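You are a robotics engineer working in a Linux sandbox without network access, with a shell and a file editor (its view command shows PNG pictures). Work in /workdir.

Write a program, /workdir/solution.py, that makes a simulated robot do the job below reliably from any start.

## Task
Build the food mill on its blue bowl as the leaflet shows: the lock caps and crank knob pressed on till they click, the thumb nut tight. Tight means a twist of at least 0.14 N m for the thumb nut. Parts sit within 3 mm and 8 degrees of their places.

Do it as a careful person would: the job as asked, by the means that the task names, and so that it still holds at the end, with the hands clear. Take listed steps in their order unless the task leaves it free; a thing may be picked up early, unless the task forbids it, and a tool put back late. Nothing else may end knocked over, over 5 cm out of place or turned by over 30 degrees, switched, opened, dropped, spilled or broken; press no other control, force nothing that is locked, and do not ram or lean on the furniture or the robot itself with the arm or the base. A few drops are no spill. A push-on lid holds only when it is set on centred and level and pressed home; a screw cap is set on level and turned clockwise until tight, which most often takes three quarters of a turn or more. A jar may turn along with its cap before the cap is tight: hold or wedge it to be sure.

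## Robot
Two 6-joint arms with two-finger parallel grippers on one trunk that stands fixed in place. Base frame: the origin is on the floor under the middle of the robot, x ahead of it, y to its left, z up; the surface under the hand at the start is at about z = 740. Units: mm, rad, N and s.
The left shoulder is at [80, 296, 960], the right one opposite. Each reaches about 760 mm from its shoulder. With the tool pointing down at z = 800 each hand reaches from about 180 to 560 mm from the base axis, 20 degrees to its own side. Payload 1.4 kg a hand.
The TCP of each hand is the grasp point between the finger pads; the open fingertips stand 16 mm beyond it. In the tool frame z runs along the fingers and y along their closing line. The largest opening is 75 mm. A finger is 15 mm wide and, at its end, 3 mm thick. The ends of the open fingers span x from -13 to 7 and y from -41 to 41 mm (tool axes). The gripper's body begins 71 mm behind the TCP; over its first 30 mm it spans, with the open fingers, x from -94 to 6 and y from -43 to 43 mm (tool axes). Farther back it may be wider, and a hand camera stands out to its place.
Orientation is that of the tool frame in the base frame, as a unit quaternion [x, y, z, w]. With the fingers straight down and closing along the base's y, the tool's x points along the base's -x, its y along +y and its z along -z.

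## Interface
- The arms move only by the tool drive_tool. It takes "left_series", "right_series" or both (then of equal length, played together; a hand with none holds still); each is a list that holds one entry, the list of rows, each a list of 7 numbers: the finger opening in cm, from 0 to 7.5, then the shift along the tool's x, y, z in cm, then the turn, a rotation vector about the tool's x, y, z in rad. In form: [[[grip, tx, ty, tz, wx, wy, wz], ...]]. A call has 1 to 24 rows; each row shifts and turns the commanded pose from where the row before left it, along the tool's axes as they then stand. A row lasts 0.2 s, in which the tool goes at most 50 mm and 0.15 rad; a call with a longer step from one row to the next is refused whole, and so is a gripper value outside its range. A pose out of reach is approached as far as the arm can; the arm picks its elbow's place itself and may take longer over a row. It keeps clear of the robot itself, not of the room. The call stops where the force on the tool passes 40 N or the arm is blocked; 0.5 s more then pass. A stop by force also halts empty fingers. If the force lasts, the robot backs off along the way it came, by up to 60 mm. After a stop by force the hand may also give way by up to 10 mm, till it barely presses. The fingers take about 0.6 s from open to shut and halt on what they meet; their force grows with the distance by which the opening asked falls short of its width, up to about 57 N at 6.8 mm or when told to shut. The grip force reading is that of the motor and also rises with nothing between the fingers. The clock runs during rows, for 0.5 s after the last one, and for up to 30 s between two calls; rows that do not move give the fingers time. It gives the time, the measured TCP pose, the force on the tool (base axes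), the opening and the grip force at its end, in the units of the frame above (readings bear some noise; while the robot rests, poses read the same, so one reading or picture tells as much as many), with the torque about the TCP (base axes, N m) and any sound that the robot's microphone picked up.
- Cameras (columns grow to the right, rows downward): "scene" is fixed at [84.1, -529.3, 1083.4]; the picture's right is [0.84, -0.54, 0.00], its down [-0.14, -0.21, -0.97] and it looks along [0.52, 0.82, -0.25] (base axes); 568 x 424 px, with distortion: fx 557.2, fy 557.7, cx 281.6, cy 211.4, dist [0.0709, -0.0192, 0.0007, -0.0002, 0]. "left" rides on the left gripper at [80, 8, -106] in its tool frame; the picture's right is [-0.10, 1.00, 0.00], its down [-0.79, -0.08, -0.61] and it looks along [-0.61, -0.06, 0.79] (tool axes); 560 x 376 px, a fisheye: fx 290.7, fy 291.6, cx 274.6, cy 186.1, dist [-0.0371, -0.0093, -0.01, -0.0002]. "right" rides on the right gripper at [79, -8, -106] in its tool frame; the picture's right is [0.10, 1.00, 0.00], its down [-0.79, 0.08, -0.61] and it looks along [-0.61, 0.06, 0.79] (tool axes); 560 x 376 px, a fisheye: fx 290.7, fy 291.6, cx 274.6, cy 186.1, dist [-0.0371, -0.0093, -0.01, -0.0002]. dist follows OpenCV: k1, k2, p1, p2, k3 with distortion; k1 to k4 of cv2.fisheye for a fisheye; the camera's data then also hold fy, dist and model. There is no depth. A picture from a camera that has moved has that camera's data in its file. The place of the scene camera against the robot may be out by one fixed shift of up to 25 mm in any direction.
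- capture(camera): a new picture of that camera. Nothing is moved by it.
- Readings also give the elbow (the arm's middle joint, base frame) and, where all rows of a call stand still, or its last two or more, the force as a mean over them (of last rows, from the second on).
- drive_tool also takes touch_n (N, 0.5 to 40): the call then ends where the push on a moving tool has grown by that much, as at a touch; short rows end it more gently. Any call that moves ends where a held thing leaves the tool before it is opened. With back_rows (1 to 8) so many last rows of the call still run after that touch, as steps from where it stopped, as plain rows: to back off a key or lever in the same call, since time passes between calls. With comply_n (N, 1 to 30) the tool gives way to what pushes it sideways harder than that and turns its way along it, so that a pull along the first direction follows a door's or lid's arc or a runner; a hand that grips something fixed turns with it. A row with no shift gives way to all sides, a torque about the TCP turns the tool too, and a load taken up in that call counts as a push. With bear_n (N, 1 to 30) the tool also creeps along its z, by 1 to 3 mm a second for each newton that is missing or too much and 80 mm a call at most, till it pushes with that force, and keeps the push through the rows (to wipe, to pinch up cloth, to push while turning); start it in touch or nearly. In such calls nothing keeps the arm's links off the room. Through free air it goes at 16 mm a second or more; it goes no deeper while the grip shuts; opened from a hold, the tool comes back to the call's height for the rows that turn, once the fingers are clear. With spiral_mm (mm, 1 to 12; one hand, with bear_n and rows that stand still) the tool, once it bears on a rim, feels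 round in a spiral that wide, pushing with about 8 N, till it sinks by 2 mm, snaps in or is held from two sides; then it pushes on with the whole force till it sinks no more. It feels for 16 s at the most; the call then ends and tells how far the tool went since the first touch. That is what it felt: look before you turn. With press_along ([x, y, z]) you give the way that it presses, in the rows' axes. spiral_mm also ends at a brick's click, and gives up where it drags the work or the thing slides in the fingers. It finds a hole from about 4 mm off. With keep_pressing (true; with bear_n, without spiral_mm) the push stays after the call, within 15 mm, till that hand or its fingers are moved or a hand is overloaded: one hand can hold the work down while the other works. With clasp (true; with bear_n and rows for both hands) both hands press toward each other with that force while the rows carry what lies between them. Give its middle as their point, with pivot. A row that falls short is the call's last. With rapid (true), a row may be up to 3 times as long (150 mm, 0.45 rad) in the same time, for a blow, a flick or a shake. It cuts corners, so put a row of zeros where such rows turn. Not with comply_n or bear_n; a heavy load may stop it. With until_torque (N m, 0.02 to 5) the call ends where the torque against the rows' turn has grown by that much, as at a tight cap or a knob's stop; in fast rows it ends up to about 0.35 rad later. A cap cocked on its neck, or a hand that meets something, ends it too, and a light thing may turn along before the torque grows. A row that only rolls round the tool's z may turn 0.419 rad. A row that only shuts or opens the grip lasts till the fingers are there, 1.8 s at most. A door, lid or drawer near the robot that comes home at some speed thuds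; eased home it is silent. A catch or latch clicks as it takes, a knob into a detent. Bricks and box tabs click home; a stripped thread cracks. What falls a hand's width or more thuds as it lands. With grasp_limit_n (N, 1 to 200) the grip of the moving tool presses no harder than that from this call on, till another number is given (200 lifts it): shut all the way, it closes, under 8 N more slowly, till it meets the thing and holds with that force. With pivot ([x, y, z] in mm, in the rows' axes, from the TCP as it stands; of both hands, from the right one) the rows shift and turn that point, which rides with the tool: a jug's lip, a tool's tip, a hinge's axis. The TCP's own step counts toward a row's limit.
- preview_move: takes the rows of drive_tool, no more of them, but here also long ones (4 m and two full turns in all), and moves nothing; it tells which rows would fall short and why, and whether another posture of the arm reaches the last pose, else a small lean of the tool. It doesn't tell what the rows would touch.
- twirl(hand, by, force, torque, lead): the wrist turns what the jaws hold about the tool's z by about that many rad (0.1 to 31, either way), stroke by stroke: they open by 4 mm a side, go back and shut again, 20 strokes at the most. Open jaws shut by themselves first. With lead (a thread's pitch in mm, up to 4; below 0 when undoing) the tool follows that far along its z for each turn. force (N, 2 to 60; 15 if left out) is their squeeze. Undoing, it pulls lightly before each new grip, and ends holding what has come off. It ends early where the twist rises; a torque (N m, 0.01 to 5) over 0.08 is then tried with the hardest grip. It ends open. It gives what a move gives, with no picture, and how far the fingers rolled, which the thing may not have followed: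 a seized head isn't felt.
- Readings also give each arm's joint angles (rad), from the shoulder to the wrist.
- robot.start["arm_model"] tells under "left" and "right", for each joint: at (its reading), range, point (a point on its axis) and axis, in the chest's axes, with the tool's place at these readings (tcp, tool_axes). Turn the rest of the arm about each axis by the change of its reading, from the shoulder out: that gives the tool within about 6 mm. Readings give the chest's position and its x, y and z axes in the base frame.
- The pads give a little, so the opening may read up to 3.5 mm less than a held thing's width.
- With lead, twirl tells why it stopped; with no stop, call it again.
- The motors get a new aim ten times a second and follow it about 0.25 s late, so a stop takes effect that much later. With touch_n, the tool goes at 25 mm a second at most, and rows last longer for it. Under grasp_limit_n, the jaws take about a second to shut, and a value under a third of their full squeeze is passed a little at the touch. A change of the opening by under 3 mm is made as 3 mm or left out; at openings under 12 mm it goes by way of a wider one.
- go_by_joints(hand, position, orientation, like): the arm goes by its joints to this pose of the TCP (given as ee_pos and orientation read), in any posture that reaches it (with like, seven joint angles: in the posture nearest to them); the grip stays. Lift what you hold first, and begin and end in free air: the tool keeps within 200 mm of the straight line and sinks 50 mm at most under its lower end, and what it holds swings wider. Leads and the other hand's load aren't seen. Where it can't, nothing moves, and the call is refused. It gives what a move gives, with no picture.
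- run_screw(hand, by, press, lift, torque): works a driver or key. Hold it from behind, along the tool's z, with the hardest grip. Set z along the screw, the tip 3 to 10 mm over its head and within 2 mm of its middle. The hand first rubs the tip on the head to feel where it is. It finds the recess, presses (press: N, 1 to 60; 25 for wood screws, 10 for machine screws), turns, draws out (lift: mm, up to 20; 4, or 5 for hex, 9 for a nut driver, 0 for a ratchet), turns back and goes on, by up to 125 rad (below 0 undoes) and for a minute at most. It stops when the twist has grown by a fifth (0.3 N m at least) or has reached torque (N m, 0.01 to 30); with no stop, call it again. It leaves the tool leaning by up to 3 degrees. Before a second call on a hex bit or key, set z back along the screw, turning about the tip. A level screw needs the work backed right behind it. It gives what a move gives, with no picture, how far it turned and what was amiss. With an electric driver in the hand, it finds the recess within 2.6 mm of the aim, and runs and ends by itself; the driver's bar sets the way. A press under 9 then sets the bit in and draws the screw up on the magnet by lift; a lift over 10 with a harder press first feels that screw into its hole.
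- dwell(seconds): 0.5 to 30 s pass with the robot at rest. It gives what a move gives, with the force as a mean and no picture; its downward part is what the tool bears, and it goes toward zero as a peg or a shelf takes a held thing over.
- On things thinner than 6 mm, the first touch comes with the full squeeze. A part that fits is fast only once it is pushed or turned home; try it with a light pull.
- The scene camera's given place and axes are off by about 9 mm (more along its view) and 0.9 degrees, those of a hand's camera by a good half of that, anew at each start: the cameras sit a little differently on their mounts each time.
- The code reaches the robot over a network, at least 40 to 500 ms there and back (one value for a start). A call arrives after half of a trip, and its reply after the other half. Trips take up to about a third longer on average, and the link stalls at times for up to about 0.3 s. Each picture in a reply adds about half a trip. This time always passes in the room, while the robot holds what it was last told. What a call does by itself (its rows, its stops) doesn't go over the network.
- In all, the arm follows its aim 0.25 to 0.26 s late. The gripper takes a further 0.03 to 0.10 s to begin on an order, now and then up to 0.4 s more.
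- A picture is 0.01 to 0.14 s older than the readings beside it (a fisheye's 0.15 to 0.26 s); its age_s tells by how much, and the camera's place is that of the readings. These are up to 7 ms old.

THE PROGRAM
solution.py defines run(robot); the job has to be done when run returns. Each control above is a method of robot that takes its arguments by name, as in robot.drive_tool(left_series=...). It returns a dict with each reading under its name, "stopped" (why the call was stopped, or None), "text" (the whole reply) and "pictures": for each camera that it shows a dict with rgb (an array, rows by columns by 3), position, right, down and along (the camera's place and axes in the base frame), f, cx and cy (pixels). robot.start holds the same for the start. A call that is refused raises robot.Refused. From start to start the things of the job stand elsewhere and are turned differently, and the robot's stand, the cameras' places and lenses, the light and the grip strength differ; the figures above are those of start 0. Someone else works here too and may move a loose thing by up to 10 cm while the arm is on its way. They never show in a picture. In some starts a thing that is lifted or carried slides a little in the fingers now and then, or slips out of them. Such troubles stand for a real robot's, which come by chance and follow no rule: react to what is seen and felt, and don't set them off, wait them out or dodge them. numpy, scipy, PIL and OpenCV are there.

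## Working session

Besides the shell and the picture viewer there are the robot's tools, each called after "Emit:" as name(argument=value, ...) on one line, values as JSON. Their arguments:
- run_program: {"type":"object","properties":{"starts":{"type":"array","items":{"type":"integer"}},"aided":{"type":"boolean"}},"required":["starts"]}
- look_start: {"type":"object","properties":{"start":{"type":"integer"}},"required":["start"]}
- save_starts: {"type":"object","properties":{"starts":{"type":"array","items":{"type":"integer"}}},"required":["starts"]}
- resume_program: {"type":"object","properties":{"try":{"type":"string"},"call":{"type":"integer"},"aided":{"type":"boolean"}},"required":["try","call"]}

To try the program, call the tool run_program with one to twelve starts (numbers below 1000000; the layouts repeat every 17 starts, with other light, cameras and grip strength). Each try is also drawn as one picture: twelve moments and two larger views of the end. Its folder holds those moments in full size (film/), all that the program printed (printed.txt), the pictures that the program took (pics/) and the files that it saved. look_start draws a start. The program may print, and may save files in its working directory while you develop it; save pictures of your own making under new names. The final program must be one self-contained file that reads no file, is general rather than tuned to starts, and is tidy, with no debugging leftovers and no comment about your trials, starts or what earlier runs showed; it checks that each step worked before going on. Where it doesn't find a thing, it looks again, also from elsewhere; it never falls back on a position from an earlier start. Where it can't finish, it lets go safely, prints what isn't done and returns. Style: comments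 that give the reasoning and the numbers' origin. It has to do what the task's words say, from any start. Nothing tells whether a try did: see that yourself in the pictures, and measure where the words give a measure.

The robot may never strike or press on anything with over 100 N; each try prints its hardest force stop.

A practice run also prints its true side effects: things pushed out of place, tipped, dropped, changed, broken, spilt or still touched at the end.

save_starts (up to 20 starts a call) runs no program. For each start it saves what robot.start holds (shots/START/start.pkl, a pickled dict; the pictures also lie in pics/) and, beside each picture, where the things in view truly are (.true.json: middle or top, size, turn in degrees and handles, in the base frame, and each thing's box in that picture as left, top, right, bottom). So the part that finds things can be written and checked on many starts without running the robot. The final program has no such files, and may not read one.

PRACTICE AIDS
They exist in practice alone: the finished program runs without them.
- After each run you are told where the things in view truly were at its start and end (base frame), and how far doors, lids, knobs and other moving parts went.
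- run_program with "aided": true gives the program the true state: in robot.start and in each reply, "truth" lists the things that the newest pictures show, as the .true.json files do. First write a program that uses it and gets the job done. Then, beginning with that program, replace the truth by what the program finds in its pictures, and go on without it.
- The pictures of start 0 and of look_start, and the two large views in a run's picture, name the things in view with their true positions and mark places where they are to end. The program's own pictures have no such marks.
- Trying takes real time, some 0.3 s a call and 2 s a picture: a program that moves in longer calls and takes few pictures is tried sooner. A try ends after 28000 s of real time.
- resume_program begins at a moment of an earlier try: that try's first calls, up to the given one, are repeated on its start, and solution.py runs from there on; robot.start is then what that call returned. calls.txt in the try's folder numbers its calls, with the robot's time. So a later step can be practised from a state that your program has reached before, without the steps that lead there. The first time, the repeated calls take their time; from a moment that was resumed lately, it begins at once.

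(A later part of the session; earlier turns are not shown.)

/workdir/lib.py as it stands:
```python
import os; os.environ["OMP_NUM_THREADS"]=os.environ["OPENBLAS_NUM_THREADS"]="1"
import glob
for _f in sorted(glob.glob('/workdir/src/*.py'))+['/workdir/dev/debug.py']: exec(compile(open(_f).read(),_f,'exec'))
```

```bash
cd /workdir; python t40.py 027_start38 > v/o1.txt; python t40.py 027_start0 > v/o2.txt; paste v/o1.txt v/o2.txt | sed 's/  */ /g'
```

```text
027_start38 ['bowl', 'bridge', 'rotor', 'nut', 'collar', 'knob', 'disc']	027_start0 ['bowl', 'bridge', 'rotor', 'disc']
first dq [0. 0. 0.] play [0. 0. 0. 0.] lat 0.0	first dq [0. 0. 0.] play [0. 0. 0. 0.] lat -0.0
j0 -1.00 dq [-1.01 0.05 -0.14] play [0.09 0.02 0.01 0.01] lat -0.6	j0 -1.00 dq [-1.05 -0.02 -0.06] play [0.15 0.02 0.02 0. ] lat -1.1
j0 0.00 dq [-0.14 0.04 -0.34] play [-0.17 0.05 0.02 0.02] lat 1.3	j0 0.00 dq [-0.13 -0.04 -0.14] play [-0.11 0.02 0.07 0.03] lat 1.0
j0 0.25 dq [ 0.19 0.01 -0.36] play [-0.11 0.08 0.05 0.01] lat 0.9	j0 0.25 dq [ 0.09 -0.02 -0.1 ] play [-0.09 0.01 0.09 0.04] lat 0.9
j0 0.50 dq [ 0.55 0.03 -0.33] play [-0.17 0.09 0.03 -0. ] lat 1.3	j0 0.50 dq [ 0.26 -0.05 -0.12] play [-0.1 0.03 0.06 0.01] lat 0.9
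j0 0.75 dq [ 0.81 0.08 -0.35] play [-0.16 0.1 -0.01 -0.02] lat 1.1	j0 0.75 dq [ 0.51 -0.06 -0.37] play [-0.17 -0.03 -0. -0.03] lat 1.2
j0 1.00 dq [ 1.05 0.08 -0.41] play [-0.08 0.06 0.1 0.07] lat 0.8	j0 1.00 dq [ 0.85 -0.03 -0.3 ] play [-0.17 -0.05 0.02 -0.04] lat 1.3
j0 0.75 dq [ 0.89 0.11 -0.38] play [0.1 0.05 0.06 0.04] lat -0.6	j0 0.75 dq [ 0.6 -0.05 -0.36] play [ 0.07 -0.03 0.02 0. ] lat -0.4
j0 0.50 dq [ 0.72 0.11 -0.38] play [0.19 0.05 0.05 0.04] lat -1.3	j0 0.50 dq [ 0.48 -0.02 -0.33] play [ 0.22 -0.05 0.04 0.02] lat -1.5
j0 0.25 dq [ 0.44 0.14 -0.36] play [0.17 0.1 0.05 0.05] lat -1.1	j0 0.25 dq [ 0.15 -0.04 -0.36] play [ 0.18 -0.01 0.01 0. ] lat -1.3
j0 0.00 dq [ 0.26 0.14 -0.36] play [0.22 0.04 0.08 0.04] lat -1.4	j0 0.00 dq [-0.07 -0.01 -0.32] play [ 0.16 -0. -0.02 -0.05] lat -1.2
j0 -0.25 dq [ 0.06 0.21 -0.3 ] play [ 0.17 0.06 0.01 -0.02] lat -1.2	j0 -0.25 dq [-0.28 -0.01 -0.34] play [ 0.2 -0.04 0.03 0.01] lat -1.4
j0 -0.50 dq [-0.21 0.21 -0.3 ] play [ 0.16 0.02 -0.01 -0.05] lat -1.2	j0 -0.50 dq [-0.54 -0. -0.35] play [ 0.19 -0.01 -0. 0.01] lat -1.4
j4 -3.00 dq [ 0.06 -2.52 -0.35] play [-0.18 0.05 0.15 -0.04] lat 1.8	j4 -3.00 dq [-0.06 -2.65 -0.34] play [-0.12 -0. 0.13 -0.02] lat 1.3
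j4 0.00 dq [ 0.13 -0.09 -0.33] play [-0.18 0.06 -0.02 -0.05] lat 1.3	j4 0.00 dq [-0.07 -0.55 -0.36] play [-0.07 -0.01 -0.09 -0. ] lat 0.3
j4 1.50 dq [-0.15 0.98 -0.37] play [ 0.11 0.06 -0.05 -0.01] lat -1.0	j4 1.50 dq [-0.1 0.87 -0.35] play [-0.01 -0.03 -0.09 0.04] lat -0.2
j4 3.00 dq [ 0.04 2.69 -0.35] play [-0.03 0.07 -0.03 0.03] lat 0.1	j4 3.00 dq [-0.03 2.58 -0.37] play [-0.05 -0.03 -0.07 0.06] lat 0.1
j4 1.50 dq [ 0.07 2.08 -0.37] play [-0.11 0.04 0.07 -0.06] lat 1.1	j4 1.50 dq [-0.07 1.8 -0.34] play [-0.02 -0.05 0.09 0.01] lat 0.4
j4 0.00 dq [ 0.17 0.7 -0.34] play [-0.18 0.07 0.12 -0.08] lat 1.8	j4 0.00 dq [-0.06 0.42 -0.36] play [-0.07 0. 0.07 -0.02] lat 0.7
j4 -1.50 dq [ 0.15 -0.85 -0.34] play [-0.15 0.01 0.15 -0.06] lat 1.6	j4 -1.50 dq [-0.03 -0.99 -0.37] play [-0.09 0.02 0.12 0.03] lat 1.0
j5 -3.00 dq [-0.01 -0.22 -3.07] play [0.1 0.12 0.09 0.08] lat -0.6	j5 -3.00 dq [-0.04 -0.5 -3. ] play [-0.07 -0.02 -0.1 0.05] lat 0.2
j5 0.00 dq [ 0.05 -0.03 -1.08] play [-0.04 0.02 -0.03 -0.12] lat 0.3	j5 0.00 dq [-0.08 -0.48 -0.97] play [-0.03 -0.04 -0.12 -0.1 ] lat -0.0
j5 1.50 dq [-0.05 -0.06 0.32] play [ 0.1 0.04 0.07 -0.06] lat -0.5	j5 1.50 dq [-0.17 -0.53 0.54] play [ 0.08 0.01 -0.04 -0.04] lat -0.7
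j5 3.00 dq [ 0.08 -0.06 1.91] play [-0.02 0.05 0.08 -0.07] lat 0.4	j5 3.00 dq [-0.03 -0.41 1.93] play [-0.06 -0.01 -0.05 -0.07] lat 0.3
j5 1.50 dq [ 0.08 -0.03 1.68] play [-0.04 0.02 0.02 0.03] lat 0.3	j5 1.50 dq [-0.09 -0.4 1.55] play [ 0.02 -0.02 -0.04 0.07] lat -0.3
j5 0.00 dq [-0.01 -0.05 -0.15] play [ 0. 0.04 -0.03 -0.05] lat -0.1	j5 0.00 dq [-0.02 -0.38 -0.01] play [-0.05 -0.03 -0.07 0.03] lat 0.2
j5 -1.50 dq [ 0.09 0. -1.24] play [-0.1 0.02 -0.07 -0.06] lat 0.6	j5 -1.50 dq [-0.03 -0.39 -1.67] play [-0.03 -0.03 -0.03 0.05] lat 0.1
down 3 dq [-0.01 -0.02 -1.17] play [-0.02 -0.04 -0.06 -0.16] lat 0.1	down 3 dq [-0.06 -0.37 -1.2 ] play [-0.03 -0.04 -0.11 -0.08] lat 0.0
down 6 dq [-0.05 -0.02 -1.17] play [ 0.01 0.02 -0.09 -0.15] lat -0.2	down 6 dq [-0.06 -0.37 -1.19] play [-0.05 -0.05 -0.12 -0.1 ] lat 0.1
down 9 dq [-0.04 0. -1.14] play [-0.02 -0.01 -0.13 -0.2 ] lat -0.1	down 9 dq [-0.05 -0.37 -1.19] play [-0.02 -0.06 -0.07 -0.05] lat -0.0
down 12 dq [ 0. -0.01 -1.16] play [ 0.01 0.01 -0.01 -0.1 ] lat -0.0	down 12 dq [-0.05 -0.35 -1.17] play [-0.03 -0.03 -0.12 -0.1 ] lat -0.0
down 15 dq [ 0.05 -0.01 -1.15] play [-0.07 -0. -0.05 -0.14] lat 0.5	down 15 dq [-0.08 -0.36 -1.19] play [ 0.01 -0.03 -0.09 -0.05] lat -0.3
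down 0 dq [ 0.03 -0. -1.15] play [-0.02 0.08 -0.01 -0.1 ] lat 0.2	down 0 dq [-0.11 -0.37 -1.16] play [ 0.1 0.08 0.01 -0. ] lat -0.7
```

```bash
cd /workdir; ls; wc -l src/*; cat mk.sh; cat src/e_kin.py src/f_belief.py
```

```text
ba.pkl
bak
col.pkl
crop.py
dev
fing.pkl
lg.py
lib.py
mk.sh
mock.py
ov.py
pics
rows.pkl
rp.py
runs
shots
solution.py
src
start0
t1.py
t10.py
t11.py
t12.py
t13.py
t14.py
t15.py
t16.py
t17.py
t18.py
t19.py
t2.py
t20.py
t21.py
t22.py
t23.py
t24.py
t25.py
t26.py
t27.py
t28.py
t29.py
t3.py
t30.py
t31.py
t32.py
t33.py
t34.py
t35.py
t36.py
t37.py
t38.py
t39.py
t4.py
t40.py
t5.py
t6.py
t7.py
t8.py
t9.py
tab.py
v
   126 src/a_math.py
   171 src/b_solids.py
   122 src/c_parts.py
   188 src/d_sight.py
    86 src/e_kin.py
   187 src/f_belief.py
   185 src/g_hand.py
   206 src/h_cell.py
   305 src/i_find.py
   265 src/j_carry.py
   163 src/k_build.py
    92 src/l_screw.py
  2096 total
#!/bin/bash
# development build: library + debug helpers + an experiment
cat /workdir/src/*.py /workdir/dev/debug.py /workdir/dev/debug2.py /workdir/dev/$1.py > /workdir/solution.py && python -c "import ast;ast.parse(open('/workdir/solution.py').read())"
# ----------------------------------------------------------------------------------------------
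# The arm's kinematics, and a model of how its true pose differs from its readings.
# ----------------------------------------------------------------------------------------------

JOINTS = [0, 1, 3, 4, 5, 6]         # the third of the seven readings belongs to no joint


class Chain:
    """One arm. Its errors are 6 joint offsets, 4 bendings under weight, 3 link lengths and the
    shift (3) and tilt (2) of its foot. Their spreads are set to cover the 2 to 6 degrees and
    few millimetres that the robot's description gives."""

    SPREAD = np.array([0.6 * DEG] + [1.8 * DEG] * 5 + [0.15 * DEG, 0.2 * DEG, 0.5 * DEG, 1.0 * DEG]
                      + [1.5] * 3 + [5.0, 3.0, 3.0] + [0.5 * DEG, 0.8 * DEG])
    MASS = [1.3, 1.0, 0.4, 0.4, 0.7]        # rough kg of the links; only their ratio matters

    def __init__(self, model, chest):
        self.zero = np.array(model['at'])[JOINTS]
        self.limits = np.array(model['range'])[JOINTS]
        self.points = np.array(model['point'])[JOINTS] + chest
        self.axes = unit(np.array(model['axis'])[JOINTS])
        u, _, vt = np.linalg.svd(np.array(model['tool_axes']).T)
        self.tool = frame(u @ vt, np.array(model['tcp']) + chest)
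        self.foot = self.points[0]

    def forward(self, q):
        """The tool's pose, and a point on each joint's axis with the axis."""
        R, t = EYE3, np.zeros(3)
        points, axes = np.empty((6, 3)), np.empty((6, 3))
        for i in range(6):
            points[i], axes[i] = R @ self.points[i] + t, R @ self.axes[i]
            R = R @ rot(self.axes[i] * (q[i] - self.zero[i]))
            t = points[i] - R @ self.points[i]
        return frame(R, t) @ self.tool, points, axes

    def pose(self, q):
        return self.forward(q)[0]

    def solve(self, T, q):
        """Joint angles near q that give the pose T, or None if it is out of reach."""
        q = np.array(q, float)
        lever = 200.0               # weighs a turn against a shift
        for _ in range(30):
            now, points, axes = self.forward(q)
            miss = np.concatenate([T[:3, 3] - now[:3, 3], lever * turn_of(T[:3, :3] @ now[:3, :3].T)])
            if miss @ miss < 1e-4:
                return q
            J = np.vstack([cross(axes.T, (now[:3, 3] - points).T), lever * axes.T])
            step = np.linalg.solve(J.T @ J + 4 * np.eye(6), J.T @ miss)
            q += step * min(1.0, 0.5 / np.abs(step).max())
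        return None

    def guess(self, T):
        """A posture with the elbow up that points at T, for 'solve' to start from."""
        heading = math.atan2(T[1, 3] - self.foot[1], T[0, 3] - self.foot[0])
        local = rot_z(-heading) @ T[:3, :3]
        pitch = math.atan2(local[0, 2], -local[2, 2])
        roll = yaw_of(rot_y(pitch) @ local @ np.diag([-1.0, 1.0, -1.0]))
        return np.array([-heading, 0.8, 1.2, float(np.clip(1.1 - pitch, -1.2, 1.4)), math.pi / 2, roll])

    def room(self, q):
        """Least distance of the joints from their limits."""
        return -1.0 if q is None else np.minimum(q - self.limits[:, 0], self.limits[:, 1] - q).min()

    def correction(self, q, errors):
        """The motion that takes the tool as read to the tool as it is, and how that varies
        with the errors (as twists in the base frame)."""
        read, points, axes = self.forward(q)
        weights = [(points[1] + points[2]) / 2, (points[2] + points[3]) / 2, points[4], points[5],
                   apply(read, (-40, 0, -100))]
        load = np.array([sum(axes[i] @ cross(weights[k] - points[i], -9.81e-3 * self.MASS[k] * UP)
                             for k in range(i - 1, 5)) for i in range(1, 5)])
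        bent = q + errors[:6]
        bent[1:5] += errors[6:10] * load
        true, points, axes = self.forward(bent)
        links = unit(points[2:5] - points[1:4])
        true[:3, 3] += errors[10:13] @ links
        foot = shift(*(self.foot + errors[13:16])) @ frame(rot((*errors[16:], 0))) @ shift(*-self.foot)
        J = np.zeros((6, 18))
        J[:3, :6], J[3:, :6] = cross(points.T, axes.T), axes.T
        J[:, 6:10] = J[:, 1:5] * load
        J[:3, 10:13] = links.T
        J[:, 13:] = adjoint(shift(*self.foot))[:, :5]
        return foot @ true @ inv(read), J


# ----------------------------------------------------------------------------------------------
# The estimate: one Kalman filter over the arms' errors, the cameras' mounts and every part's
# pose. Each picture of a part thus also calibrates the arm that took it.
# ----------------------------------------------------------------------------------------------

class Belief:
    def __init__(self):
        self.nodes, self.P = [], np.zeros((0, 0))

    def add(self, node, spread):
        """Gives the node its slots in the state."""
        n = len(self.P)
        node.slots = np.arange(n, n + len(spread))
        self.P = np.pad(self.P, (0, len(spread)))
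        self.P[node.slots, node.slots] = np.square(spread)
        self.nodes.append(node)

    def snapshot(self):
        return self.P.copy(), [dict(vars(node)) for node in self.nodes]

    def restore(self, snapshot):
        self.P = snapshot[0].copy()
        for node, fields in zip(self.nodes, snapshot[1]):
            vars(node).update(fields)

    def between(self, a, b, states=None):
        """Pose of b in a's frame (None is the base frame), and how a twist of it in its own
        frame varies with the state."""
        Ta, Ja = (np.eye(4), 0) if a is None else a.locate(len(self.P), states)
        Tb, Jb = b.locate(len(self.P), states)
        return inv(Ta) @ Tb, adjoint(inv(Tb)) @ (Jb - Ja)

    def spread(self, a, b, states=None):
        G = self.between(a, b, states)[1]
        return G @ self.P @ G.T

    def update(self, a, b, pose, information, pull=np.zeros(6), states=None):
        """Takes in that b lies at 'pose' in a's frame: an iterated Kalman step on the cost
        e'He/2 + pull'e of the twist e from that pose."""
        moved = np.zeros(len(self.P))
        for _ in range(4):
            now, G = self.between(a, b, states)
            PG = self.P @ G.T
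            gain = PG @ np.linalg.inv(np.eye(6) + information @ G @ PG)
            step = -gain @ (information @ (twist_of(inv(pose) @ now) - G @ moved) + pull) - moved
            moved += step
            for node in self.nodes:
                node.nudge(step[node.slots])
            if norm(G @ step * (1, 1, 1, 100, 100, 100)) < 1:
                break
        self.P -= gain @ information @ PG.T
        self.P = (self.P + self.P.T) / 2

    def start_over(self, prior, pictures):
        """Weighs many measurements together, which is truer than one by one where the estimate
        moves far on the way. 'prior' gives the deviations from what was thought before them, and
        its covariance; 'pictures' lists (hand, states, [(node, pose, information, pull)])."""
        for _ in range(4):
            deviation, P = prior()
            H = np.linalg.inv(P)
            g = H @ deviation
            for hand, states, measured in pictures:
                own, slack = np.zeros_like(H), hand.slots[18:]
                own[slack, slack], slope = hand.SLACK ** -2, np.zeros_like(g)
                for node, pose, information, pull in measured:
                    now, G = self.between(hand.camera, node, states)
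                    own += G.T @ information @ G
                    slope += G.T @ (information @ twist_of(inv(pose) @ now) + pull)
                # Each picture has a slack of its own.
                share = own[:, slack] @ np.linalg.inv(own[np.ix_(slack, slack)])
                H, g = H + own - share @ own[slack], g + slope - share @ slope[slack]
            self.P = np.linalg.inv((H + H.T) / 2)
            for node in self.nodes:
                node.nudge(-self.P[node.slots] @ g)

    def assume(self, a, b, pose, spread, about=np.eye(4)):
        """Takes in what contact implies. The spread is given in the frame 'about' (within b's);
        an endless one leaves that freedom open."""
        A = adjoint(inv(about)) / np.asarray(spread, float)[:, None]
        self.update(a, b, pose, A.T @ A)

    def loosen(self, thing, spread, about=None):
        """Admits that a thing may have moved; 'about' is the frame (in the base) of the spread."""
        A = np.eye(6) if about is None else adjoint(inv(thing.pose) @ about)
        self.P[np.ix_(thing.slots, thing.slots)] += A @ np.diag(np.square(spread)) @ A.T

    def put(self, thing, parent, pose, spread):
        """Starts a thing's estimate afresh, at a pose in the base frame."""
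        thing.parent, thing.known = parent, True
        thing.local = pose if parent is None else inv(parent.pose) @ pose
        self.P[thing.slots] = self.P[:, thing.slots] = 0
        self.P[thing.slots, thing.slots] = np.square(spread)

    def attach(self, thing, parent):
        """From now on the thing moves with the parent (a hand, a part, or None)."""
        thing.local, G = self.between(parent, thing)
        thing.parent = parent
        self.P[thing.slots] = G @ self.P
        self.P[:, thing.slots] = self.P @ G.T


class Thing:
    """A rigid thing whose pose is kept in the frame of what carries it."""

    def __init__(self, belief, name, shape, spread=np.ones(6), parent=None, local=None):
        self.name, self.shape, self.parent, self.known = name, shape, parent, local is not None
        self.local = np.eye(4) if local is None else local
        belief.add(self, spread)

    def nudge(self, twist):
        self.local = self.local @ pose_of(twist)

    def locate(self, n, states):
        T, J = (np.eye(4), np.zeros((6, n))) if self.parent is None else self.parent.locate(n, states)
        T = T @ self.local
        J[:, self.slots] = adjoint(T)
        return T, J

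    def pose_at(self, states):
        return self.local if self.parent is None else self.parent.pose_at(states) @ self.local

    @property
    def pose(self):
        return self.pose_at(None)

    @property
    def middle(self):
        return apply(self.pose, self.shape.middle)


class Tool:
    """A gripper's true frame: its reading, corrected by the arm's errors and by a small 'slack'
    for what those don't explain, which fades as the arm moves on."""

    SLACK = spreads(0.45, 0.1)

    def __init__(self, belief, chain):
        self.belief, self.chain = belief, chain
        self.errors, self.slack_at = np.zeros(24), np.zeros(6)
        self.state, self.cache = None, (None, None)
        belief.add(self, np.concatenate([chain.SPREAD, self.SLACK]))

    def nudge(self, step):
        self.errors, self.cache = self.errors + step, (None, None)

    def fade_slack(self, q):
        keep, slots, P = math.exp(-norm(q - self.slack_at) / 0.5), self.slots[18:], self.belief.P
        P[slots] *= keep
        P[:, slots] *= keep
        P[slots, slots] += (1 - keep ** 2) * self.SLACK ** 2
        self.nudge(np.concatenate([np.zeros(18), (keep - 1) * self.errors[18:]]))
        self.slack_at = q

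    def corrected(self, states):
        state = self.state if states is None else states[self]
        if self.cache[0] is not state:
            fix, J = self.chain.correction(state.q, self.errors[:18])
            T = fix @ state.read @ pose_of(self.errors[18:])
            self.cache = state, (T, np.hstack([J, adjoint(T)]))
        return self.cache[1]

    def locate(self, n, states):
        J = np.zeros((6, n))
        T, J[:, self.slots] = self.corrected(states)
        return T, J

    def pose_at(self, states):
        return self.corrected(states)[0]

    @property
    def pose(self):
        return self.pose_at(None)

    def pose_for(self, q):
        """The true pose at these joint readings."""
        return self.chain.correction(q, self.errors[:18])[0] @ self.chain.pose(q) @ pose_of(self.errors[18:])

    def joints_for(self, T, near=None):
        """The joint readings at which the tool truly has the pose T, or None."""
        q = self.chain.solve(T, self.chain.guess(T) if near is None else near)
        for _ in range(2):
            if q is not None:
                fix = self.chain.correction(q, self.errors[:18])[0]
                q = self.chain.solve(inv(fix) @ T @ inv(pose_of(self.errors[18:])), q)
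        return q
```

```bash
cd /workdir; cat src/g_hand.py src/h_cell.py
```

```text
# ----------------------------------------------------------------------------------------------
# Moving. Poses given to a hand are true poses; it works out the readings that belong to them.
# ----------------------------------------------------------------------------------------------

class Setback(Exception):
    """A step didn't go as planned; the text says what was seen or felt."""


class Reading:
    def __init__(self, read, q, opening):
        self.read, self.q, self.opening = read, q, opening


def camera_pose(picture):
    u, _, vt = np.linalg.svd(np.array([picture['right'], picture['down'], picture['along']]).T)
    return frame(u @ vt, picture['position'])


def aimed(heading, pitch):
    """The tool pointing down, then leaned forward by pitch and turned to the heading. The
    fingers close across the heading, and the camera is behind them."""
    return rot_z(heading) @ rot_y(-pitch) @ np.diag([-1.0, 1.0, -1.0])


def raised(T, by):
    return shift(z=by) @ T


class Hand(Tool):
    ROW_MM, ROW_RAD = 36.0, 0.12    # safely under a row's limits of 50 mm and 0.15 rad
    # At rest in free air, friction keeps each joint within about this much of its aim.
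    LAG = np.array([0.3, 0.7, 0.8, 1.0, 0.9, 1.0]) * DEG

    # N m per rad of each joint, measured by pushing on the table.
    STIFFNESS = np.array([220, 450, 300, 25, 20, 15])
    MOUNT = spreads((3.2, 3.2, 6.0), 0.4)       # the camera is off by "a good half" of 9 mm and 0.9 degrees
    SAG = 0.3                       # mm per N that the readings sink while the tool itself bears
    GIRTH = 44.0                    # the links stand out this far from their axes

    def __init__(self, cell, side):
        start = cell.robot.start
        super().__init__(cell.belief, Chain(start['arm_model'][side], np.array(start['chest position'])))
        self.cell, self.side = cell, side
        self.load, self.held_width, self.halted = None, 0.0, None
        self.take_in(start)
        self.aim, self.grip = self.state.q, self.state.opening
        self.given_mount = inv(self.state.read) @ camera_pose(start['pictures'][side])
        self.camera = Thing(cell.belief, 'camera', None, self.MOUNT, self, self.given_mount)

    def take_in(self, reply):
        key = self.side + '_'
        if key + 'ee_pos' in reply:
            self.set_reading(frame(quaternion_matrix(reply[key + 'orientation']), reply[key + 'ee_pos']),
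                             np.array(reply[key + 'joint angles'])[JOINTS], reply[key + 'opening'])
            self.force = np.array(reply.get(key + 'mean force', reply[key + 'wrist_force']))
            self.torque = np.array(reply[key + 'torque'])

    def set_reading(self, read, near, opening):
        q = self.chain.solve(read, near)
        self.state = Reading(read, near if q is None else q, opening)

    def heading_to(self, point):
        return math.atan2(point[1] - self.chain.foot[1], point[0] - self.chain.foot[0])

    def reach(self, T, near=None, margin=1.0):
        """Joint readings for the pose, if they keep the joints off their limits and the arm off
        the wall. Plans ask for the whole margin, so that corrections have some left."""
        q = self.joints_for(T, near)
        if self.chain.room(q) < 3 * DEG * margin:
            return None
        return q if self.chain.forward(q)[1][2:, 1].max() < self.cell.wall - self.GIRTH - 8 * margin else None

    def divide(self, q0, q1):
        """Postures from q0 (left out) to q1 that lie at most a row apart."""
        n = 1
        while True:
            path = [q0 + (q1 - q0) * (i / n) for i in range(n + 1)]
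            poses = [self.chain.pose(q) for q in path]
            steps = np.array([twist_of(inv(a) @ b) for a, b in zip(poses, poses[1:])])
            longest = max(norm(steps[:, :3]).max() / self.ROW_MM, norm(steps[:, 3:]).max() / self.ROW_RAD)
            if longest <= 1:
                return path[1:]
            n = max(n + 1, math.ceil(n * longest))

    def series(self, path):
        grip = float(np.clip(self.grip, 0, 75)) / 10
        poses = [self.chain.pose(q) for q in [self.aim, *path]]
        return {self.side + '_series': [[[grip] + (twist_of(inv(a) @ b) * (0.1, 0.1, 0.1, 1, 1, 1)).round(6).tolist()
                                         for a, b in zip(poses, poses[1:])]]}

    def allowed(self, path):
        """Whether the robot finds the path clear of its own stand and other arm."""
        some = path[::-math.ceil(len(path) / 24)][::-1]
        return 'every row' in self.cell.call('preview_move', **self.series(some))['text']

    def drive(self, path, wait=0, **options):
        """Moves the aim through the postures, then stands for 'wait' rows, in which the
        joints creep closer to it. A stop leaves the aim where the arm is."""
        path = list(path)
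        path = [q for a, b in zip([self.aim] + path, path) for q in self.divide(a, b)]
        path += [path[-1] if path else self.aim] * wait
        for chunk in np.array_split(np.array(path), math.ceil(len(path) / 24)):
            reply = self.cell.call('drive_tool', **self.series(chunk), **options)
            self.aim = chunk[-1]
            self.halted = reply['stopped'] or ('out of reach' in reply['text'] and 'out of reach')
            if self.halted:
                self.aim = self.state.q
                break

    def follow(self, path, wait=2):
        """A move through free air, which nothing should stop."""
        self.drive(path, wait)
        if self.halted:
            raise Setback(f'the {self.side} arm was stopped: {self.halted}')
        if wait > 1:
            self.aim = self.state.q + np.clip(self.aim - self.state.q, -self.LAG, self.LAG)

    def straight(self, T, step=FREE):
        """Postures along the straight line to T, the last one at T."""
        q = self.state.q
        T0 = self.pose_for(q)
        turn, way = turn_of(T0[:3, :3].T @ T[:3, :3]), T[:3, 3] - T0[:3, 3]
        n = max(1, math.ceil(max(norm(way) / step, norm(turn) / (0.8 * self.ROW_RAD))))
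        path = []
        for i in range(1, n + 1):
            q = self.reach(frame(T0[:3, :3] @ rot(turn * i / n), T0[:3, 3] + way * i / n), q, 0.1)
            if q is None:
                raise Setback(f'a pose is out of the {self.side} arm\'s reach')
            path.append(q)
        return path

    def arc(self, pose_at, a0, a1, step=6 * DEG):
        """Postures for the poses that a function gives from one angle (left out) to another."""
        q, path = self.state.q, []
        for a in np.linspace(a0, a1, 1 + max(1, math.ceil(abs(a1 - a0) / step)))[1:]:
            q = self.reach(pose_at(a), q, 0.1)
            if q is None:
                raise Setback(f'a turn is out of the {self.side} arm\'s reach')
            path.append(q)
        return path

    def keeping_lag(self, path):
        """The aims for a short path: joints that go on keep their lead, so nothing jumps."""
        return [q + self.aim - self.state.q for q in path]

    def line(self, T, step=20.0, wait=2):
        self.follow(self.keeping_lag(self.straight(T, step)), wait)

    def miss(self, T, point=(0, 0, 0)):
        """How far a point of the tool's frame is from where the pose T would have it."""
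        return apply(T, point) - apply(self.pose, point)

    def settle(self, T, point=(0, 0, 0), within=0.7, tries=5):
        """Corrects for friction until the point is there. A joint that breaks loose overshoots,
        so only part of the error is asked for each time."""
        for _ in range(tries):
            miss = self.miss(T, point)
            askew = norm(turn_of(T[:3, :3] @ self.pose[:3, :3].T))
            if norm(miss[:2]) < within and abs(miss[2]) < 1.5 * within and askew < 1.0 * DEG:
                return True
            goal = self.straight(T)[-1]
            self.follow([self.aim + 0.7 * (goal - self.state.q)])
        return False

    def pushing(self, q, force, point=(0, 0, 10)):
        """The aim with which the soft joints, held at q, exert a force at a point of the tool."""
        T, points, axes = self.chain.forward(q)
        return q + (np.cross((apply(T, point) - points) / 1000, force) * axes).sum(1) / self.STIFFNESS

    def set_grip(self, opening, **options):
        """Works the fingers, and lets them come to rest."""
        self.grip = opening
        self.drive([], 1, **options)
        self.drive([], 1)

    def emptied(self):
        return self.state.opening < 0.5 * self.held_width

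    def photograph(self):
        picture = self.cell.call('capture', camera=self.side)['pictures'][self.side]
        # The camera's place is given with more digits than the tool's.
        self.set_reading(camera_pose(picture) @ inv(self.given_mount), self.state.q, self.state.opening)
        return View(picture, self, {hand: hand.state for hand in self.cell.hands})


# ----------------------------------------------------------------------------------------------
# The work cell: both hands, the parts, and what must be kept clear of.
# ----------------------------------------------------------------------------------------------

PARTS = ['bowl', 'hopper', 'disc', 'rotor', 'spring', 'collar', 'bridge', 'cap', 'cap', 'crank', 'nut', 'knob']
NEAREST_WALL = 365.0                # until it is seen: the left shoulder itself needs this much room


class Cell:
    def __init__(self, robot):
        self.robot, self.belief = robot, Belief()
        self.left, self.right = self.hands = Hand(self, 'left'), Hand(self, 'right')
        self.parts = [Thing(self.belief, name, SHAPES[name]) for name in PARTS]
        self.clutter = []           # (shape, pose) of other things on the table
        self.front, self.wall = 200.0, NEAREST_WALL       # the table's near and left edges
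        self.clicks = 0

    def call(self, control, **arguments):
        try:
            reply = getattr(self.robot, control)(**arguments)
        except self.robot.Refused as refusal:
            raise Setback(f'the robot refused a call: {refusal}') from refusal
        for hand in self.hands:
            hand.take_in(reply)
        self.clicks += any(sound in str(reply.get('heard')) for sound in ('snap', 'click'))
        return reply

    def other(self, hand):
        return self.right if hand is self.left else self.left

    def part(self, name):
        return next(p for p in self.parts if p.name == name)

    def on_table(self, X, margin):
        wall = self.wall if self.wall > NEAREST_WALL else FREE
        return (X[..., 0] > self.front + margin) & (X[..., 1] < wall - margin)

    # ---- measuring

    def screens(self, view, but=()):
        """All shapes that may hide something, in the camera's frame."""
        into = inv(view.hand.camera.pose_at(view.states))
        found = [(p.shape, into @ p.pose_at(view.states)) for p in self.parts if p.known and p not in but]
        for hand, state in view.states.items():
            found += gripper_shapes(into @ hand.pose_at(view.states), state.opening)
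        return found

    def take_fit(self, view, node, fit):
        self.belief.update(view.hand.camera, node, *fit.evidence(), view.states)

    def overlay(self, view, part):
        """The part's edges where the view should show them."""
        pose = inv(view.hand.camera.pose_at(view.states)) @ part.pose_at(view.states)
        return Fit(view, part.shape, pose, self.screens(view, [part]))

    def fit(self, view, node, shape, screens, doubt=0.0):
        pose, G = self.belief.between(view.hand.camera, node, view.states)
        fit = Fit(view, shape, pose, screens)
        return fit.refine(G @ self.belief.P @ G.T + fit.floor() + doubt ** 2 * np.diag([1, 1, 1, 0, 0, 0]))

    def measure_fingers(self, view):
        fit = self.fit(view, view.hand, FingerOutline(view.states[view.hand].opening), [])
        if fit.match > 0.6:
            self.take_fit(view, view.hand, fit)
        return fit

    def measure(self, view, things, least=0.45):
        """Fits the things in turn and takes in the good fits; gives all the fits."""
        for hand, state in view.states.items():
            hand.fade_slack(state.q)
        fits = {}
        for thing in things:
            fit = fits[thing] = self.fit(view, thing, thing.shape, self.screens(view, [thing]))
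            fit.good = fit.match > least and fit.seen > 0.12 and len(fit.X) > 15
            if fit.good:
                self.take_fit(view, thing, fit)
        return fits

    def calibrate(self, views):
        """Fits the parts on the table in all the views once more, and starts the estimate over."""
        def prior():
            deviation, P = np.zeros(len(self.belief.P)), np.zeros_like(self.belief.P)
            for hand in self.hands:
                slots = np.concatenate([hand.slots, hand.camera.slots])
                deviation[slots] = np.concatenate([hand.errors, twist_of(inv(hand.given_mount) @ hand.camera.local)])
                P[slots, slots] = np.concatenate([hand.chain.SPREAD, hand.SLACK, hand.MOUNT]) ** 2
            for part in self.parts:
                A = adjoint(inv(part.pose) @ shift(*part.middle)) * spreads((30, 30, 0.15), (0.1, 0.1, 8))
                P[np.ix_(part.slots, part.slots)] = A @ A.T
            return deviation, P

        pictures = []
        for view in views:
            fits = {p: self.fit(view, p, p.shape, self.screens(view, [p]), 2.0) for p in self.parts if p.known}
            fits = {p: fit for p, fit in fits.items() if fit.match > 0.65 and fit.seen > 0.5 and fit.scale < 1.8}
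            fingers = self.fit(view, view.hand, FingerOutline(view.states[view.hand].opening), [])
            if fingers.match > 0.6:
                fits[view.hand] = fingers
            pictures.append((view.hand, view.states, [(node, *fit.evidence()) for node, fit in fits.items()]))
        for hand in self.hands:
            hand.nudge(-hand.errors * (np.arange(24) >= 18))
        self.belief.start_over(prior, pictures)

    def look(self, hand, things=()):
        """Takes a picture and measures the things. The large parts nearby that stand still go
        first: they tell where the camera is."""
        view = hand.photograph()
        eye = hand.camera.pose
        marks = [p for p in self.parts if p.known and p not in things and p.shape.radius > 30
                 and (p.parent is None or isinstance(p.parent, Thing) and p.name in ('hopper', 'bridge'))
                 and norm(p.middle - eye[:3, 3]) < 400 and angle_between(p.middle - eye[:3, 3], eye[:3, 2]) < 55 * DEG]
        view.fits = self.measure(view, marks, 0.55)
        view.fits.update(self.measure(view, things))
        return view

    # ---- keeping clear

    def obstacles(self, but, hand=None):
        """Shapes in the way, with the inverse of their poses; for a hand, the other one too."""
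        found = [(p.shape, p.pose) for p in self.parts if p.known and p is not but]
        if hand is not None:
            found += gripper_shapes(self.other(hand).pose, self.other(hand).state.opening)
        return [(shape, inv(pose)) for shape, pose in found + self.clutter]

    def clearance(self, T, opening, obstacles, load=None, enough=25.0, table=True):
        """Least distance of a gripper at T, and of the points 'load' in its frame, from the room."""
        cloud = gripper_cloud(opening) if load is None else np.vstack([gripper_cloud(opening), load])
        least = enough
        for points, radius in [(cloud, 0.0)] + HAND_BALLS:
            X = apply(T, points)
            least = min(least, self.wall - X[:, 1].max() - radius)
            if table or radius:
                least = min(least, X[:, 2].min() - TABLE - radius)
            centre = X.mean(0)
            size = norm(X - centre).max() + radius
            for shape, into in obstacles:
                if norm(apply(into, centre) - shape.middle) < size + shape.radius + least:
                    least = min(least, shape.clearance(apply(into, X), least + radius) - radius)
        return least

    def load_points(self, hand):
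        return None if hand.load is None else apply(hand.load.local, hand.load.shape.points)

    def travel(self, hand, T, grip=None, wait=2):
        """Goes to T: directly by the joints if that is clear, else over the lowest clear height."""
        goal = hand.reach(T)
        if goal is None:
            raise Setback(f'a pose is out of the {hand.side} arm\'s reach')
        obstacles, load, start = self.obstacles(hand.load, hand), self.load_points(hand), hand.pose
        opening = max(hand.state.opening, grip or 0)
        ends = [self.clearance(P, opening, obstacles, load) for P in (start, T)]
        best = None
        for height in (0, 790, 820, 850, 880, 910, 940, 970):
            stations = [hand.state.q] + [self.above(hand, P, height) for P in (start, T) if P[2, 3] < height - 5] + [goal]
            if any(q is None for q in stations):
                continue
            path = [q for a, b in zip(stations, stations[1:]) for q in hand.divide(a, b)]
            spare = 25.0
            for q in path[:-1]:
                P = hand.pose_for(q)
                # Under way the joints trail by up to 15 mm; near the ends, the ends' room must do.
                wanted = min([18.0] + [end - 2 + 0.15 * norm(P[:3, 3] - E[:3, 3]) for end, E in zip(ends, (start, T))])
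                spare = min(spare, self.clearance(P, opening, obstacles, load) - wanted)
                if best is not None and spare < best[0]:
                    break
            if (best is None or spare > best[0]) and hand.allowed(path):
                best = spare, stations
                if spare >= 0:
                    break
        if best is None or best[0] < -12:
            raise Setback(f'no clear way for the {hand.side} arm')
        if grip is not None:
            hand.grip = grip
        hand.follow(best[1][1:], wait)

    def above(self, hand, T, height):
        """A posture over T at that height, drawn in toward the arm's foot as far as its reach asks."""
        inward = unit((hand.chain.foot - T[:3, 3]) * (1, 1, 0))
        for back in (0, 25, 50, 80, 120):
            q = hand.reach(shift(*(inward * back + UP * (height - T[2, 3]))) @ T)
            if q is not None:
                return q
        return None

    def park(self, hand):
        """Out of the other arm's way, high in front of its own shoulder."""
        T = frame(aimed(0, 10 * DEG), (330, 290 if hand is self.left else -310, 930))
        if norm(hand.miss(T)) > 30:
            self.travel(hand, T, wait=0)

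    def go_see(self, hand, point, distance, pitch, grip=None, heading=None):
        """Brings the point into the free part of the picture, 22 degrees off the tool's z, with
        the tool leaned as near to 'pitch' as reach and room allow."""
        heading = hand.heading_to(point) if heading is None else heading
        obstacles, load = self.obstacles(hand.load, hand), self.load_points(hand)
        options = itertools.product((0, 8, -8, 16, 24, 32, 40, 50), (0, 15, -15, 30, -30), (0, 40, 80))
        for lean, aside, farther in sorted(options, key=lambda o: abs(o[0]) + 0.8 * abs(o[1]) + 0.4 * o[2]):
            R = aimed(heading + aside * DEG, pitch + lean * DEG)
            sight = R @ rot_y(-22 * DEG) @ UP
            T = frame(R, point - (distance + farther) * sight - R @ hand.camera.local[:3, 3])
            q = hand.reach(T)
            if q is not None and self.clearance(T, grip or hand.grip, obstacles, load) > 20 and hand.allowed([q]):
                return self.travel(hand, T, grip)
        raise Setback(f'the {hand.side} arm finds no place to look from')
```

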